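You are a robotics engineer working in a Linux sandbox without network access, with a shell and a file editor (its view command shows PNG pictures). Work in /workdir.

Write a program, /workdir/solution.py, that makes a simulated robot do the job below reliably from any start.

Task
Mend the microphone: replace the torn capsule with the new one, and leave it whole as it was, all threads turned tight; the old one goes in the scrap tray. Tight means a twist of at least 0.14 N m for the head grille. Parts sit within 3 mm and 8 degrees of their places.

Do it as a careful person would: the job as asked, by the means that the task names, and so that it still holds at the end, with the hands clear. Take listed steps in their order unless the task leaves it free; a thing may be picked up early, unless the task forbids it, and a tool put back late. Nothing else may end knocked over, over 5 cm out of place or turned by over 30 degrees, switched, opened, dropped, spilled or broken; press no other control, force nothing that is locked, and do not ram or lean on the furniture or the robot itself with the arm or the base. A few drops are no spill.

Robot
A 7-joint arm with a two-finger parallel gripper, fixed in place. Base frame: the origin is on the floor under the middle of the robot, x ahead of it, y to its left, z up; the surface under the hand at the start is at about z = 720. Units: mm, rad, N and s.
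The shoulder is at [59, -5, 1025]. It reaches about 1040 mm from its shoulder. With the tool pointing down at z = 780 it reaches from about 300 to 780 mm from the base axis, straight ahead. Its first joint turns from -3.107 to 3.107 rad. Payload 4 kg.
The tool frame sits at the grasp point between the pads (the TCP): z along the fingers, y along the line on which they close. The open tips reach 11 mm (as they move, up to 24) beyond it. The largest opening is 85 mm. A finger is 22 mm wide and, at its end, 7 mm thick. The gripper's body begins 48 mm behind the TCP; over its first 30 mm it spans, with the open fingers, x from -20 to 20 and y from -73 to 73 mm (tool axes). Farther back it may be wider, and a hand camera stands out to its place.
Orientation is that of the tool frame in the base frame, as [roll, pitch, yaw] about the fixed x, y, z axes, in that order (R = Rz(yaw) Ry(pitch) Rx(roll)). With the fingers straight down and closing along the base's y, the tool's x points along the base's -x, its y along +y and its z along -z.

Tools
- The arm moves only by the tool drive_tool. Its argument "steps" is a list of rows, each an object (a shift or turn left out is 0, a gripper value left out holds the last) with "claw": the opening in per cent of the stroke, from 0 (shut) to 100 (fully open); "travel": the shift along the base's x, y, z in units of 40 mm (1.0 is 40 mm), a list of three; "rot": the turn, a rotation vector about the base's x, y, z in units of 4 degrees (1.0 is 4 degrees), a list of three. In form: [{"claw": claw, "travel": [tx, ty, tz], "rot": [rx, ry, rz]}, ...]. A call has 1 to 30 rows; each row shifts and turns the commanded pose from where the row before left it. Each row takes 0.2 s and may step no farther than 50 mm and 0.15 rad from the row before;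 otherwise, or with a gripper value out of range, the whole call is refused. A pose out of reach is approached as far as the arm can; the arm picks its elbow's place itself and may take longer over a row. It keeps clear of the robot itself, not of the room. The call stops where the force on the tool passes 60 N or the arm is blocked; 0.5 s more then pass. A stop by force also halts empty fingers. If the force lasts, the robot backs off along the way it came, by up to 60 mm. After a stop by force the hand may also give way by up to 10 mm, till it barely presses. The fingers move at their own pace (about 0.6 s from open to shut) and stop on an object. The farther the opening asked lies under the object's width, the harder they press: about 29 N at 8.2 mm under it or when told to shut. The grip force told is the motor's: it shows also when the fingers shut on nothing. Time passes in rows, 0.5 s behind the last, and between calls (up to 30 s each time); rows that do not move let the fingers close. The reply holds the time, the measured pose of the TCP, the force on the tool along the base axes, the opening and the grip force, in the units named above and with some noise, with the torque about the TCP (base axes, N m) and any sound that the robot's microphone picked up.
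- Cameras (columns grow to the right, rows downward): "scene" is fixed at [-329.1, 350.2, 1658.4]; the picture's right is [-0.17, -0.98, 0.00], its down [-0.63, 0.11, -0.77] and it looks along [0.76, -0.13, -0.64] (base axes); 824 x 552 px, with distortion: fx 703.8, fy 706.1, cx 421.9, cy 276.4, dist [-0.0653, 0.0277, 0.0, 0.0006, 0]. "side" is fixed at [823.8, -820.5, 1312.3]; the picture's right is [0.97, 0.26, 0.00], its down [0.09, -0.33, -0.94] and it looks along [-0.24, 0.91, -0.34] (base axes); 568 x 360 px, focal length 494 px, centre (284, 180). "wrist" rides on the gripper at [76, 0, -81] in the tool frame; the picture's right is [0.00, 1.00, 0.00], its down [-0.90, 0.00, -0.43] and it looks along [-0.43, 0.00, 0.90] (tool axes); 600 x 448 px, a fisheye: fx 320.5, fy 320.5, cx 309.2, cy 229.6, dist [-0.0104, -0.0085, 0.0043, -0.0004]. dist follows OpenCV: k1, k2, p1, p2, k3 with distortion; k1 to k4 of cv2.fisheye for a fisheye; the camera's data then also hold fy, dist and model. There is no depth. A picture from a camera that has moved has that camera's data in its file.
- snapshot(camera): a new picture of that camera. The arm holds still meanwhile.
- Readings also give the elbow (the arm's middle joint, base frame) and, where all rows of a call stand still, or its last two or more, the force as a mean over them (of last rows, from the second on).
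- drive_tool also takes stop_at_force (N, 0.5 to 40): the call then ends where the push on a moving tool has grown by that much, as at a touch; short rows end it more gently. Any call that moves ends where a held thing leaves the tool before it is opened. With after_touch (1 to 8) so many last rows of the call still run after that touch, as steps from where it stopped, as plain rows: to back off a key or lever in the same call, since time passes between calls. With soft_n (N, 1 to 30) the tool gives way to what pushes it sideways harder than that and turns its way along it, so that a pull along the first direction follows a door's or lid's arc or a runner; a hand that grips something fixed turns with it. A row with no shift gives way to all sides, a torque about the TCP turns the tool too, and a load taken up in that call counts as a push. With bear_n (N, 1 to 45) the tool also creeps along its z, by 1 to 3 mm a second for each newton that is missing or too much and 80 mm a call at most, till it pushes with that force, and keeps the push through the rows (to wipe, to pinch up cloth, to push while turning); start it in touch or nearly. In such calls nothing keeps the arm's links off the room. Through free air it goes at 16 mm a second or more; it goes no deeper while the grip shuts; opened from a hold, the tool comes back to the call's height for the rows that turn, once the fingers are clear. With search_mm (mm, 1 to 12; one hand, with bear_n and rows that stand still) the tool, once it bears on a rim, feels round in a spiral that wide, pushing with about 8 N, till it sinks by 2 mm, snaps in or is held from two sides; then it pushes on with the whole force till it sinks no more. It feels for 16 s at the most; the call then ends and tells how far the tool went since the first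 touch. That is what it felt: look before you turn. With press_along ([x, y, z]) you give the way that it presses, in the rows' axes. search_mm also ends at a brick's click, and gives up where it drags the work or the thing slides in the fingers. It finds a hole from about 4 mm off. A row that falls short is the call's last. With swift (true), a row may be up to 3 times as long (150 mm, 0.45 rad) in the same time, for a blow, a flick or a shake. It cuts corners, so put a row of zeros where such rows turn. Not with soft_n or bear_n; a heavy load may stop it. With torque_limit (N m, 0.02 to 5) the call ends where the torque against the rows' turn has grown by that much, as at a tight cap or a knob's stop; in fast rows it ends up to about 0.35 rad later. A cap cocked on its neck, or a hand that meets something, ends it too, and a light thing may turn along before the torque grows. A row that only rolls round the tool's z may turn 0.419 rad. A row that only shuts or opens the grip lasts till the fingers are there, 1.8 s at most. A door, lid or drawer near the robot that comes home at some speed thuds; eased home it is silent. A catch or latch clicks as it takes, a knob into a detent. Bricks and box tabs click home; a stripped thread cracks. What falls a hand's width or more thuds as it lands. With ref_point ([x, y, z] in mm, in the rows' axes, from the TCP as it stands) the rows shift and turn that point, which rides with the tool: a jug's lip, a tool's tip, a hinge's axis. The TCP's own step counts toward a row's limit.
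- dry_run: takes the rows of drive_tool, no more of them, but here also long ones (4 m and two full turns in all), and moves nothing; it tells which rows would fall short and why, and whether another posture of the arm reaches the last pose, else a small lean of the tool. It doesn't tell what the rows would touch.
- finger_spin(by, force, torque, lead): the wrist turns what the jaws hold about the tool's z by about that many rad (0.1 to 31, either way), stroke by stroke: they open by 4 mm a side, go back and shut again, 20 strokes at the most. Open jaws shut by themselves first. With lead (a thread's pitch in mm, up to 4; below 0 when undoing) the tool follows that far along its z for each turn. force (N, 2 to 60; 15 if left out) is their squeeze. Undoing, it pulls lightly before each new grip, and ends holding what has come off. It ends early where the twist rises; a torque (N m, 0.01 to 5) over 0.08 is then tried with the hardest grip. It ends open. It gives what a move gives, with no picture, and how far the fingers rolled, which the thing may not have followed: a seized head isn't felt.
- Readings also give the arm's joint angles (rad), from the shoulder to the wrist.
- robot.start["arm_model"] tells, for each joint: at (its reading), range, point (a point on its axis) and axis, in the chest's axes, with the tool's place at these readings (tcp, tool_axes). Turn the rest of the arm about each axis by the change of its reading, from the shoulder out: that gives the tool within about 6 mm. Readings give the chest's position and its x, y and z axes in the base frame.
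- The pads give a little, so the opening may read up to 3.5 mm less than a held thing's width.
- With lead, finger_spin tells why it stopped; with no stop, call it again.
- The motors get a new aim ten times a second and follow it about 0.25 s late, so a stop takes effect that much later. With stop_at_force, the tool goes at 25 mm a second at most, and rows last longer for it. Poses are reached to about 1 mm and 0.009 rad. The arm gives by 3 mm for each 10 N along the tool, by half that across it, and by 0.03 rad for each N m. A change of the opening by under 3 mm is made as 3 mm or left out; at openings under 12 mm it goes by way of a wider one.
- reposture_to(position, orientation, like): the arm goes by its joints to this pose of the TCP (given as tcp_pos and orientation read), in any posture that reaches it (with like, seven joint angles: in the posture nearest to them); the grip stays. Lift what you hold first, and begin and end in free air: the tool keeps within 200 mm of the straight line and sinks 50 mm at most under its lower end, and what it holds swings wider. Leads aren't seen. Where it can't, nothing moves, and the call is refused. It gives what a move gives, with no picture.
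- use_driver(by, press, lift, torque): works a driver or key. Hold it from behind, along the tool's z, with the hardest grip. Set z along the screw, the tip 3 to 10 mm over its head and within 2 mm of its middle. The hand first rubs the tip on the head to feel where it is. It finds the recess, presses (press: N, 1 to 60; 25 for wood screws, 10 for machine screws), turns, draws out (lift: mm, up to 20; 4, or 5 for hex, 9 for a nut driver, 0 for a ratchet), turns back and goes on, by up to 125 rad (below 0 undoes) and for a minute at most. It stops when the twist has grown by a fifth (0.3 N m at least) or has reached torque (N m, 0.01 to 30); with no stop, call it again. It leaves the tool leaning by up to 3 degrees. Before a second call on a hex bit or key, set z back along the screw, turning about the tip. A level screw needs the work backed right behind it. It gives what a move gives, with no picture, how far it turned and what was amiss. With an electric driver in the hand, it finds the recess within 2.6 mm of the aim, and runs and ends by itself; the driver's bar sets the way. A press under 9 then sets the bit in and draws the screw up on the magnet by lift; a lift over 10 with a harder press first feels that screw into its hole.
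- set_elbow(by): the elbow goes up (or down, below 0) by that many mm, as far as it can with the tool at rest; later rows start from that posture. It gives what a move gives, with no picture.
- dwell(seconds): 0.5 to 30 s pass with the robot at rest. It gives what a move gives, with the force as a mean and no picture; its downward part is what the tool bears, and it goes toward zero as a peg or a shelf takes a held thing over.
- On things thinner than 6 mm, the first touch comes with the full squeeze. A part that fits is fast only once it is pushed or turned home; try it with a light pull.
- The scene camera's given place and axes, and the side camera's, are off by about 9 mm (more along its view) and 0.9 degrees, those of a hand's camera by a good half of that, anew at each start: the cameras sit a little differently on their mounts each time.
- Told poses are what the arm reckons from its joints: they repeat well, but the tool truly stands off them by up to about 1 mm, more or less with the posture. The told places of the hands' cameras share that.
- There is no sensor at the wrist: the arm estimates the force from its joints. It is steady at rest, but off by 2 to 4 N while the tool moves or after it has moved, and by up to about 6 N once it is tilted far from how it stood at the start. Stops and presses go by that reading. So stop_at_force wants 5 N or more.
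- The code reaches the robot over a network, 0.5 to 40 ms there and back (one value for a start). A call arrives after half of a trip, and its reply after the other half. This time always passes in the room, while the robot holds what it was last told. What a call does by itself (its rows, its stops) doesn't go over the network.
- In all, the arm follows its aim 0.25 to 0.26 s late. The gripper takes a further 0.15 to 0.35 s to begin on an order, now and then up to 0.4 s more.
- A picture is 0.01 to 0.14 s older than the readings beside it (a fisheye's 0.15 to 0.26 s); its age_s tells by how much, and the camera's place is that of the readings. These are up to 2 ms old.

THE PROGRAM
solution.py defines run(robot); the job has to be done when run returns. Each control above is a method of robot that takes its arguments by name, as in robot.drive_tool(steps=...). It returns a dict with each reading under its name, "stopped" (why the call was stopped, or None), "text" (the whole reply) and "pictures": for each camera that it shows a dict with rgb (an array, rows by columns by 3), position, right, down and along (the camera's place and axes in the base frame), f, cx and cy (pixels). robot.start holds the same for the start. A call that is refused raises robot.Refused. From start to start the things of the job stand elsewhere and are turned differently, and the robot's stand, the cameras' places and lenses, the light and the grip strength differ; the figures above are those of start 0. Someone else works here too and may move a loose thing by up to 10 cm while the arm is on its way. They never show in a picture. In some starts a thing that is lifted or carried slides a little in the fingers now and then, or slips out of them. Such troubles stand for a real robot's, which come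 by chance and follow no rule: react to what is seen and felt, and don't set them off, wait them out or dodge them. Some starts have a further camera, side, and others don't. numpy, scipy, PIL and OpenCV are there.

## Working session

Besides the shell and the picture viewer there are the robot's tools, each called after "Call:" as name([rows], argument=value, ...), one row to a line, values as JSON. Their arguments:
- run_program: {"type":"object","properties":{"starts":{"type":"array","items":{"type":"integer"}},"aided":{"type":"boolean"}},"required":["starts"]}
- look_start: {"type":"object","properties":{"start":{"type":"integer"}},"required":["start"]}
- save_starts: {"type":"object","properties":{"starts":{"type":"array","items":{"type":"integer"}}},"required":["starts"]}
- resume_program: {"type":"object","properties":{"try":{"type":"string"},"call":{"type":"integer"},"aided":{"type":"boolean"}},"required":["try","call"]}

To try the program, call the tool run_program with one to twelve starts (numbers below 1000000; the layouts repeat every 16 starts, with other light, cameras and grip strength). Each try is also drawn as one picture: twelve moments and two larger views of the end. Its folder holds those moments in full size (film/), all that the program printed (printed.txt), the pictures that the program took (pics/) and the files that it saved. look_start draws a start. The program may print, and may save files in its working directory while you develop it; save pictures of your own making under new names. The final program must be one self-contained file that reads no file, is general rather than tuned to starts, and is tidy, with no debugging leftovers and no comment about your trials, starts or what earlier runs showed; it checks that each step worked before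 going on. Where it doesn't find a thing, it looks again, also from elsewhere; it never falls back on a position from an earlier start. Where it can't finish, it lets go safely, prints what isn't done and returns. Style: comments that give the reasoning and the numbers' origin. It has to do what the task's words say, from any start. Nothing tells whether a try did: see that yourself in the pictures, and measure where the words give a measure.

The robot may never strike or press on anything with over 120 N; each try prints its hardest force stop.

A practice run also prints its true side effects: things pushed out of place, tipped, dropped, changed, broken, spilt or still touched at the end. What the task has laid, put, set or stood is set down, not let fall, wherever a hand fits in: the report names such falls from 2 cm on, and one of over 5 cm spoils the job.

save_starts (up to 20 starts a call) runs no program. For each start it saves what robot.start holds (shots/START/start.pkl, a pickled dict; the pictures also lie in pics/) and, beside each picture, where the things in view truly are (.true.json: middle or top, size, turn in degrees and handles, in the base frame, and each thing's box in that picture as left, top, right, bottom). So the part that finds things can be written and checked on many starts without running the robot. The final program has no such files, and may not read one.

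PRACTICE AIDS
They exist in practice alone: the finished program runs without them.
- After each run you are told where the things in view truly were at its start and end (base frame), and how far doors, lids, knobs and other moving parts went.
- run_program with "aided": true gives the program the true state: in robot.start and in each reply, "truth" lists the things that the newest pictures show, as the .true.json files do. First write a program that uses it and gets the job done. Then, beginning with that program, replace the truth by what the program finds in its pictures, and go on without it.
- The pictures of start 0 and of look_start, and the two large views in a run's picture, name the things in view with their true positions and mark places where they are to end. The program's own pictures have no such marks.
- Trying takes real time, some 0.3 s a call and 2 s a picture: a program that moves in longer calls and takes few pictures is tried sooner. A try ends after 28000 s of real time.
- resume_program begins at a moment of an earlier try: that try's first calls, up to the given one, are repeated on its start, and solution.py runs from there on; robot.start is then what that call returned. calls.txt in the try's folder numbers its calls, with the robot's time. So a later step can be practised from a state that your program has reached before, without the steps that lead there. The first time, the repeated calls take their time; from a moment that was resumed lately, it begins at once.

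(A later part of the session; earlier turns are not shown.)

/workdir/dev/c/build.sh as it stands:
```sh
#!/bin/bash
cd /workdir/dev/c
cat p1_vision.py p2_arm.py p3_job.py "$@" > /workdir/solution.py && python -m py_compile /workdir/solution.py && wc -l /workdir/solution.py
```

Call:
resume_program(try="046_start119", call=68, aided=true)

```text
start 119: the program ran to its end; ended at 171 s after 6 calls; force stops 0; side effects: mic grille on the floor; picture: runs/050_start119/film.png
truly, at the start (base frame, mm): capsule middle [723.0, 73.0, 761.0], turned -45.0 degrees; head grille middle [638.0, 200.0, 875.0], turned -45.0 degrees; scrap tray top [539.0, 363.0, 736.0], turned -45.0 degrees; announcer microphone middle [638.0, 200.0, 795.0], turned -45.0 degrees; blue work board middle [617.0, 179.0, 733.0], turned -45.0 degrees
truly, at the end (base frame, mm): capsule middle [723.0, 73.0, 761.0], turned -45.0 degrees; pop screen middle [639.0, 200.0, 877.0], turned -45.0 degrees; head grille middle [70.0, 440.0, 36.0], turned 102.0 degrees; scrap tray top [539.0, 363.0, 736.0], turned -45.0 degrees; announcer microphone middle [639.0, 200.0, 795.0], turned -45.0 degrees; blue work board middle [617.0, 179.0, 733.0], turned -45.0 degrees; scrap tray middle [539.0, 363.0, 743.0], turned -45.0 degrees; microphone leaflet middle [782.0, 424.0, 853.0], turned -45.0 degrees
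169.1 [482.7, 191.7, 1010.3] [3.133, -0.003, 0.677] [0.0, 0.8, -0.4] 84.9 0.1 None []
[([70.0, 440.0, 37.0], 102.0, 179), ([70.0, 440.0, 37.0], 102.0, 179)]
[([70.0, 440.0, 36.0], 102.0, 180), ([70.0, 440.0, 36.0], 102.0, 180)]
```

```bash
cp /workdir/dev/clean_046.py /workdir/solution.py; sed -n '/unscrew<carry<remove_grille.*stop_at_force/,+12p' /workdir/runs/047_start119/log.txt | cut -c1-190 | head -14
```

```text
  65 t163 unscrew<carry<remove_grille [639.4, 199.9, 904.0] h2.33 F [ 1.7 -0.6  0.8] Mz -0.3 g 54.2 q3 -0.17 {'stop_at_force': 11}  
  66 t167 lift<unscrew<carry [638.6, 199.8, 958.3] h2.33 F [ 0.8  0.6 -1.1] Mz -0.32 g 54.2 q3 -0.18   
  67 t168 rise<lift<unscrew [639.2, 200.0, 1008.4] h2.33 F [-0.5  0.4 -0.7] Mz -0.11 g 54.2 q3 -0.18   
   > lift 
   > free_spot [105.25  85.25]
  68 t170 rise<travel<set_down [639.1, 200.0, 1008.5] h2.33 F [-0.7  0.5 -1. ] Mz -0.1 g 54.2 q3 -0.18   
  69 t173 travel<set_down<park [484.4, 191.9, 1008.7] h0.67 F [0.2 0.4 0.4] Mz -0.14 g 53.9 q3 0.16   
  70 t176 travel<set_down<park [483.9, 191.4, 869.6] h0.67 F [ 0.   0.2 -0.2] Mz -0.18 g 53.9 q3 0.16   
  71 t180 sink<touch<set_down [484.1, 191.2, 788.4] h0.68 F [-0.9  1.4  0.2] Mz -0.02 g 53.9 q3 0.12 {'stop_at_force': 9}  
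  72 t182 touch<set_down<park [484.3, 191.4, 782.2] h0.68 F [-1.4 -0.1  1.8] Mz -0.13 g 53.9 q3 0.12 {'stop_at_force': 7} STOP in row 6: the force on the tool changed by as much a 
  73 t184 jaws<release<set_down [484.4, 191.4, 782.3] h0.68 F [-1.   0.1  1.2] Mz -0.11 g 74.1 q3 0.12   
  74 t186 travel<hover<hover_parked [482.9, 191.6, 853.9] h0.67 F [ 0.2 -0.2  0.6] Mz -0.15 g 74.1 q3 0.14   
  75 pic6 hover<hover_parked<park new[723, 73, 761]/-45/0 screen[638, 200, 877]/-45/0 grille[484, 192, 768]/-74/0 mic[638, 200, 795]/-45/0 tray[539, 363, 743]/-45/0
```

```bash
cd /workdir/dev/c; ./build.sh; md5sum /workdir/solution.py /workdir/dev/clean_046.py
```

```text
1080 /workdir/solution.py
c1b7fcb43220a8e87a9da9c4d8f7a207  /workdir/solution.py
c1b7fcb43220a8e87a9da9c4d8f7a207  /workdir/dev/clean_046.py
```

Call:
run_program(starts=[131,132,133,134,135,136,137,138,139,140,141,142], aided=false)

```text
start 131: the program ran to its end; ended at 659 s after 332 calls; force stops 0; side effects: none; picture: runs/051_start131/film.png
truly, at the start (base frame, mm): capsule middle [653.0, 73.0, 761.0], turned -45.0 degrees; head grille middle [568.0, 200.0, 875.0], turned -45.0 degrees; scrap tray top [469.0, 363.0, 736.0], turned -45.0 degrees; announcer microphone middle [568.0, 200.0, 795.0], turned -45.0 degrees; blue work board middle [547.0, 179.0, 733.0], turned -45.0 degrees
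truly, at the end (base frame, mm): capsule middle [566.0, 201.0, 873.0], turned -47.0 degrees; head grille middle [566.0, 201.0, 875.0], turned -113.0 degrees; torn capsule middle [469.0, 362.0, 759.0], turned -48.0 degrees; scrap tray top [468.0, 363.0, 736.0], turned -45.0 degrees; announcer microphone middle [566.0, 201.0, 795.0], turned -47.0 degrees; blue work board middle [546.0, 179.0, 733.0], turned -45.0 degrees; scrap tray middle [468.0, 363.0, 743.0], turned -45.0 degrees; microphone leaflet middle [755.0, 491.0, 853.0], turned -27.0 degrees
The microphone is mended.

start 132: the program ran to its end; ended at 662 s after 335 calls; force stops 0; side effects: none; picture: runs/051_start132/film.png
truly, at the start (base frame, mm): capsule middle [759.0, -33.0, 761.0], turned -45.0 degrees; head grille middle [674.0, 94.0, 875.0], turned -45.0 degrees; scrap tray top [575.0, 257.0, 736.0], turned -45.0 degrees; announcer microphone middle [674.0, 94.0, 795.0], turned -45.0 degrees; blue work board middle [653.0, 73.0, 733.0], turned -45.0 degrees; scrap tray middle [575.0, 257.0, 743.0], turned -45.0 degrees
truly, at the end (base frame, mm): capsule middle [674.0, 95.0, 873.0], turned -46.0 degrees; head grille middle [674.0, 95.0, 875.0], turned -100.0 degrees; torn capsule middle [576.0, 257.0, 759.0], turned -63.0 degrees; scrap tray top [576.0, 257.0, 736.0], turned -45.0 degrees; announcer microphone middle [674.0, 95.0, 795.0], turned -45.0 degrees; blue work board middle [653.0, 73.0, 733.0], turned -45.0 degrees; scrap tray middle [576.0, 257.0, 743.0], turned -45.0 degrees; microphone leaflet middle [951.0, 239.0, 853.0], turned -52.0 degrees
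The microphone is mended.

start 133: the program ran to its end; ended at 659 s after 329 calls; force stops 0; side effects: none; picture: runs/051_start133/film.png
truly, at the start (base frame, mm): capsule middle [463.0, -460.0, 761.0], turned -90.0 degrees; head grille middle [493.0, -310.0, 875.0], turned -90.0 degrees; scrap tray top [538.0, -125.0, 736.0], turned -90.0 degrees; announcer microphone middle [493.0, -310.0, 795.0], turned -90.0 degrees; blue work board middle [463.0, -310.0, 733.0], turned -90.0 degrees
truly, at the end (base frame, mm): capsule middle [494.0, -311.0, 873.0], turned -90.0 degrees; head grille middle [494.0, -311.0, 875.0], turned -146.0 degrees; torn capsule middle [538.0, -125.0, 759.0], turned -105.0 degrees; scrap tray top [539.0, -126.0, 736.0], turned -90.0 degrees; announcer microphone middle [494.0, -311.0, 795.0], turned -90.0 degrees; blue work board middle [463.0, -310.0, 733.0], turned -90.0 degrees; scrap tray middle [539.0, -126.0, 743.0], turned -90.0 degrees; microphone leaflet middle [817.0, -315.0, 853.0], turned -98.0 degrees
The microphone is mended.

start 134: the program ran to its end; ended at 660 s after 337 calls; force stops 0; side effects: none; picture: runs/051_start134/film.png
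truly, at the start (base frame, mm): capsule middle [723.0, 2.0, 761.0], turned -45.0 degrees; head grille middle [638.0, 130.0, 875.0], turned -45.0 degrees; scrap tray top [539.0, 292.0, 736.0], turned -45.0 degrees; scrap tray middle [539.0, 292.0, 743.0], turned -45.0 degrees; announcer microphone middle [638.0, 130.0, 795.0], turned -45.0 degrees
truly, at the end (base frame, mm): capsule middle [639.0, 129.0, 873.0], turned -45.0 degrees; head grille middle [639.0, 129.0, 875.0], turned -102.0 degrees; torn capsule middle [540.0, 292.0, 759.0], turned -58.0 degrees; scrap tray top [540.0, 292.0, 736.0], turned -45.0 degrees; announcer microphone middle [639.0, 129.0, 795.0], turned -45.0 degrees; blue work board middle [617.0, 108.0, 733.0], turned -45.0 degrees; scrap tray middle [540.0, 292.0, 743.0], turned -45.0 degrees; microphone leaflet middle [902.0, 335.0, 853.0], turned -51.0 degrees
The microphone is mended.

start 135: the program ran to its end; ended at 650 s after 334 calls; force stops 0; side effects: none; picture: runs/051_start135/film.png
truly, at the start (base frame, mm): capsule middle [723.0, 73.0, 761.0], turned -45.0 degrees; head grille middle [639.0, 200.0, 875.0], turned -45.0 degrees; scrap tray top [540.0, 363.0, 736.0], turned -45.0 degrees
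truly, at the end (base frame, mm): capsule middle [639.0, 201.0, 873.0], turned -45.0 degrees; head grille middle [639.0, 201.0, 875.0], turned -113.0 degrees; torn capsule middle [539.0, 363.0, 759.0], turned -52.0 degrees; scrap tray top [540.0, 363.0, 736.0], turned -45.0 degrees; announcer microphone middle [639.0, 201.0, 795.0], turned -45.0 degrees; blue work board middle [617.0, 179.0, 733.0], turned -45.0 degrees; microphone leaflet middle [782.0, 423.0, 853.0], turned -45.0 degrees; scrap tray middle [540.0, 363.0, 743.0], turned -45.0 degrees
The microphone is mended.

start 136: the program ran to its end; ended at 678 s after 345 calls; force stops 0; side effects: none; picture: runs/051_start136/film.png
truly, at the start (base frame, mm): capsule middle [688.0, 179.0, 761.0], turned -45.0 degrees; head grille middle [603.0, 306.0, 875.0], turned -45.0 degrees; scrap tray top [504.0, 469.0, 736.0], turned -45.0 degrees
truly, at the end (base frame, mm): capsule middle [604.0, 306.0, 873.0], turned -45.0 degrees; head grille middle [604.0, 306.0, 875.0], turned -132.0 degrees; torn capsule middle [505.0, 469.0, 759.0], turned -43.0 degrees; scrap tray top [505.0, 469.0, 736.0], turned -45.0 degrees; announcer microphone middle [604.0, 306.0, 795.0], turned -45.0 degrees; blue work board middle [582.0, 285.0, 733.0], turned -45.0 degrees; scrap tray middle [505.0, 469.0, 743.0], turned -45.0 degrees; microphone leaflet middle [844.0, 457.0, 853.0], turned -49.0 degrees
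The microphone is mended.

start 137: the program ran to its end; ended at 659 s after 331 calls; force stops 0; side effects: none; picture: runs/051_start137/film.png
truly, at the start (base frame, mm): capsule middle [723.0, 214.0, 761.0], turned -45.0 degrees; head grille middle [638.0, 342.0, 875.0], turned -45.0 degrees; scrap tray top [539.0, 504.0, 736.0], turned -45.0 degrees
truly, at the end (base frame, mm): capsule middle [639.0, 341.0, 873.0], turned -45.0 degrees; head grille middle [639.0, 341.0, 875.0], turned -121.0 degrees; torn capsule middle [540.0, 505.0, 759.0], turned -44.0 degrees; scrap tray top [540.0, 505.0, 736.0], turned -45.0 degrees; announcer microphone middle [639.0, 341.0, 795.0], turned -45.0 degrees; blue work board middle [618.0, 320.0, 733.0], turned -45.0 degrees; scrap tray middle [540.0, 505.0, 743.0], turned -45.0 degrees; microphone leaflet middle [819.0, 583.0, 853.0], turned -54.0 degrees
The microphone is mended.

start 138: the program ran to its end; ended at 656 s after 327 calls; force stops 0; side effects: none; picture: runs/051_start138/film.png
truly, at the start (base frame, mm): capsule middle [759.0, 38.0, 761.0], turned -45.0 degrees; head grille middle [674.0, 165.0, 875.0], turned -45.0 degrees; scrap tray top [575.0, 328.0, 736.0], turned -45.0 degrees; announcer microphone middle [674.0, 165.0, 795.0], turned -45.0 degrees; scrap tray middle [575.0, 328.0, 743.0], turned -45.0 degrees; blue work board middle [653.0, 144.0, 733.0], turned -45.0 degrees
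truly, at the end (base frame, mm): capsule middle [675.0, 165.0, 873.0], turned -45.0 degrees; head grille middle [675.0, 165.0, 875.0], turned -103.0 degrees; torn capsule middle [575.0, 327.0, 759.0], turned -57.0 degrees; scrap tray top [576.0, 328.0, 736.0], turned -45.0 degrees; announcer microphone middle [675.0, 165.0, 795.0], turned -45.0 degrees; blue work board middle [653.0, 144.0, 733.0], turned -45.0 degrees; scrap tray middle [576.0, 328.0, 743.0], turned -45.0 degrees; microphone leaflet middle [900.0, 330.0, 853.0], turned -42.0 degrees
The microphone is mended.

start 139: the program ran to its end; ended at 681 s after 335 calls; force stops 0; side effects: none; picture: runs/051_start139/film.png
truly, at the start (base frame, mm): capsule middle [653.0, 73.0, 761.0], turned -45.0 degrees; head grille middle [568.0, 200.0, 875.0], turned -45.0 degrees; scrap tray top [469.0, 363.0, 736.0], turned -45.0 degrees
truly, at the end (base frame, mm): capsule middle [568.0, 200.0, 873.0], turned -46.0 degrees; head grille middle [568.0, 200.0, 875.0], turned -128.0 degrees; torn capsule middle [472.0, 359.0, 759.0], turned -48.0 degrees; scrap tray top [469.0, 363.0, 736.0], turned -45.0 degrees; announcer microphone middle [568.0, 200.0, 795.0], turned -45.0 degrees; blue work board middle [547.0, 179.0, 733.0], turned -45.0 degrees; scrap tray middle [469.0, 363.0, 743.0], turned -45.0 degrees; microphone leaflet middle [826.0, 411.0, 853.0], turned -31.0 degrees
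The microphone is mended.

start 140: the program ran to its end; ended at 655 s after 313 calls; force stops 0; side effects: none; picture: runs/051_start140/film.png
truly, at the start (base frame, mm): capsule middle [688.0, 108.0, 761.0], turned -45.0 degrees; head grille middle [603.0, 235.0, 875.0], turned -45.0 degrees; scrap tray top [504.0, 398.0, 736.0], turned -45.0 degrees
truly, at the end (base frame, mm): capsule middle [603.0, 236.0, 873.0], turned -45.0 degrees; head grille middle [603.0, 236.0, 875.0], turned -113.0 degrees; torn capsule middle [505.0, 399.0, 759.0], turned -48.0 degrees; scrap tray top [505.0, 399.0, 736.0], turned -45.0 degrees; announcer microphone middle [603.0, 236.0, 795.0], turned -45.0 degrees; blue work board middle [582.0, 214.0, 733.0], turned -45.0 degrees; scrap tray middle [505.0, 399.0, 743.0], turned -45.0 degrees; microphone leaflet middle [864.0, 397.0, 853.0], turned -41.0 degrees
The microphone is mended.

start 141: the program ran to its end; ended at 650 s after 321 calls; force stops 0; side effects: none; picture: runs/051_start141/film.png
truly, at the start (base frame, mm): capsule middle [759.0, 108.0, 761.0], turned -45.0 degrees; head grille middle [674.0, 236.0, 875.0], turned -45.0 degrees; scrap tray top [575.0, 398.0, 736.0], turned -45.0 degrees
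truly, at the end (base frame, mm): capsule middle [675.0, 236.0, 873.0], turned -46.0 degrees; head grille middle [675.0, 236.0, 875.0], turned -113.0 degrees; torn capsule middle [576.0, 399.0, 759.0], turned -52.0 degrees; scrap tray top [576.0, 399.0, 736.0], turned -45.0 degrees; announcer microphone middle [675.0, 236.0, 795.0], turned -45.0 degrees; blue work board middle [653.0, 215.0, 733.0], turned -45.0 degrees; scrap tray middle [576.0, 399.0, 743.0], turned -45.0 degrees; microphone leaflet middle [856.0, 468.0, 853.0], turned -42.0 degrees
The microphone is mended.

start 142: the program ran to its end; ended at 665 s after 336 calls; force stops 0; side effects: none; picture: runs/051_start142/film.png
truly, at the start (base frame, mm): capsule middle [723.0, 144.0, 761.0], turned -45.0 degrees; head grille middle [638.0, 271.0, 875.0], turned -45.0 degrees; scrap tray top [539.0, 434.0, 736.0], turned -45.0 degrees
truly, at the end (base frame, mm): capsule middle [638.0, 271.0, 873.0], turned -45.0 degrees; head grille middle [638.0, 271.0, 875.0], turned -115.0 degrees; torn capsule middle [539.0, 433.0, 759.0], turned -48.0 degrees; scrap tray top [540.0, 434.0, 736.0], turned -45.0 degrees; announcer microphone middle [638.0, 271.0, 795.0], turned -46.0 degrees; blue work board middle [617.0, 250.0, 733.0], turned -45.0 degrees; scrap tray middle [540.0, 434.0, 743.0], turned -45.0 degrees; microphone leaflet middle [894.0, 457.0, 853.0], turned -48.0 degrees
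The microphone is mended.
```

```bash
cd /workdir && md5sum solution.py dev/clean_046.py && wc -l solution.py && ls runs | tail -14 && python3 -m py_compile solution.py && echo ok
```

```text
c1b7fcb43220a8e87a9da9c4d8f7a207  solution.py
c1b7fcb43220a8e87a9da9c4d8f7a207  dev/clean_046.py
1080 solution.py
049_start119
050_start119
051_start131
051_start132
051_start133
051_start134
051_start135
051_start136
051_start137
051_start138
051_start139
051_start140
051_start141
051_start142
ok
```

View /workdir/runs/051_start142/film.png

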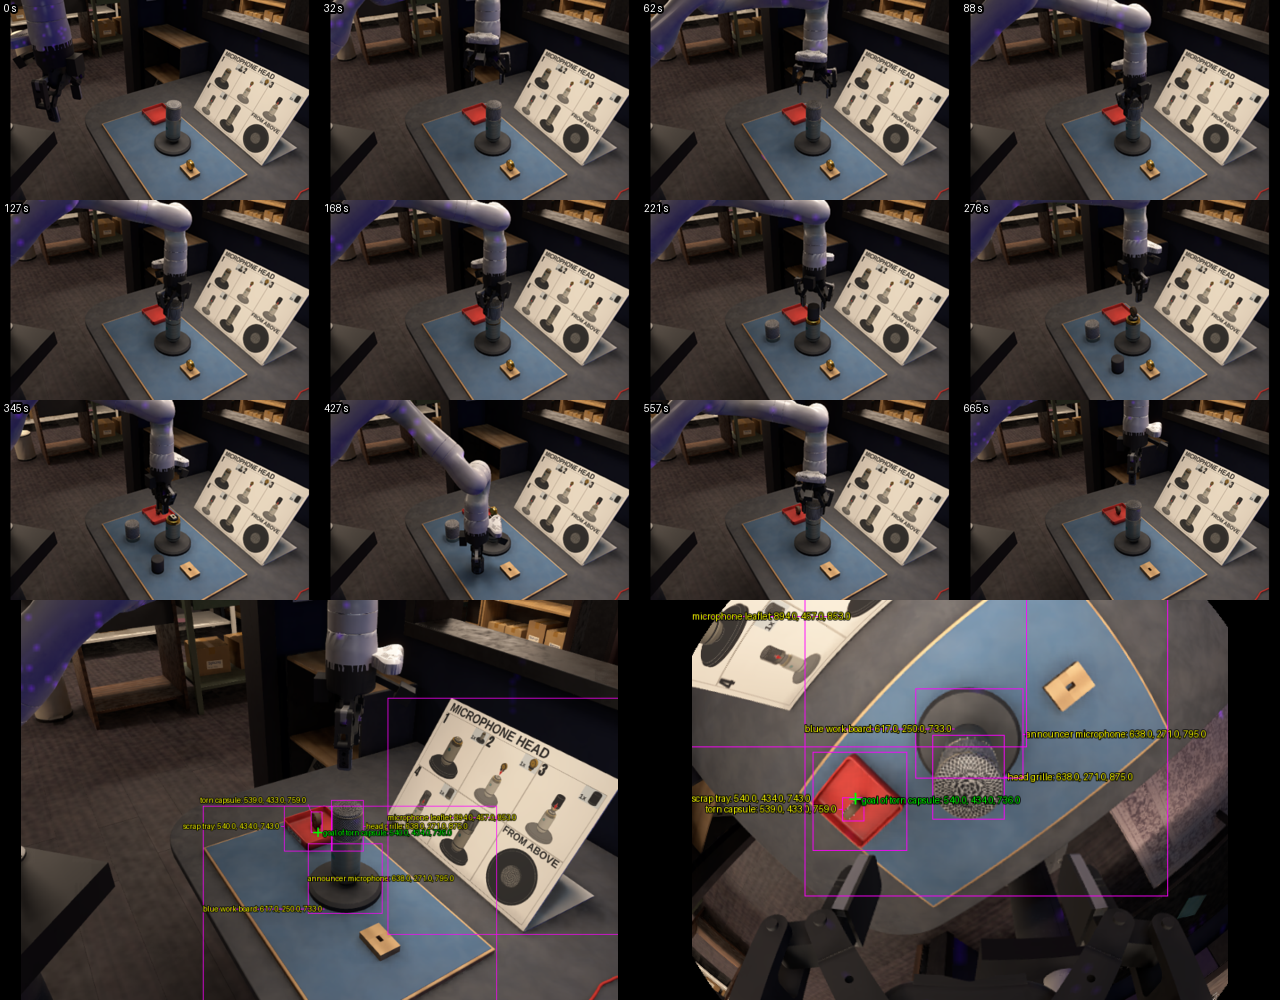

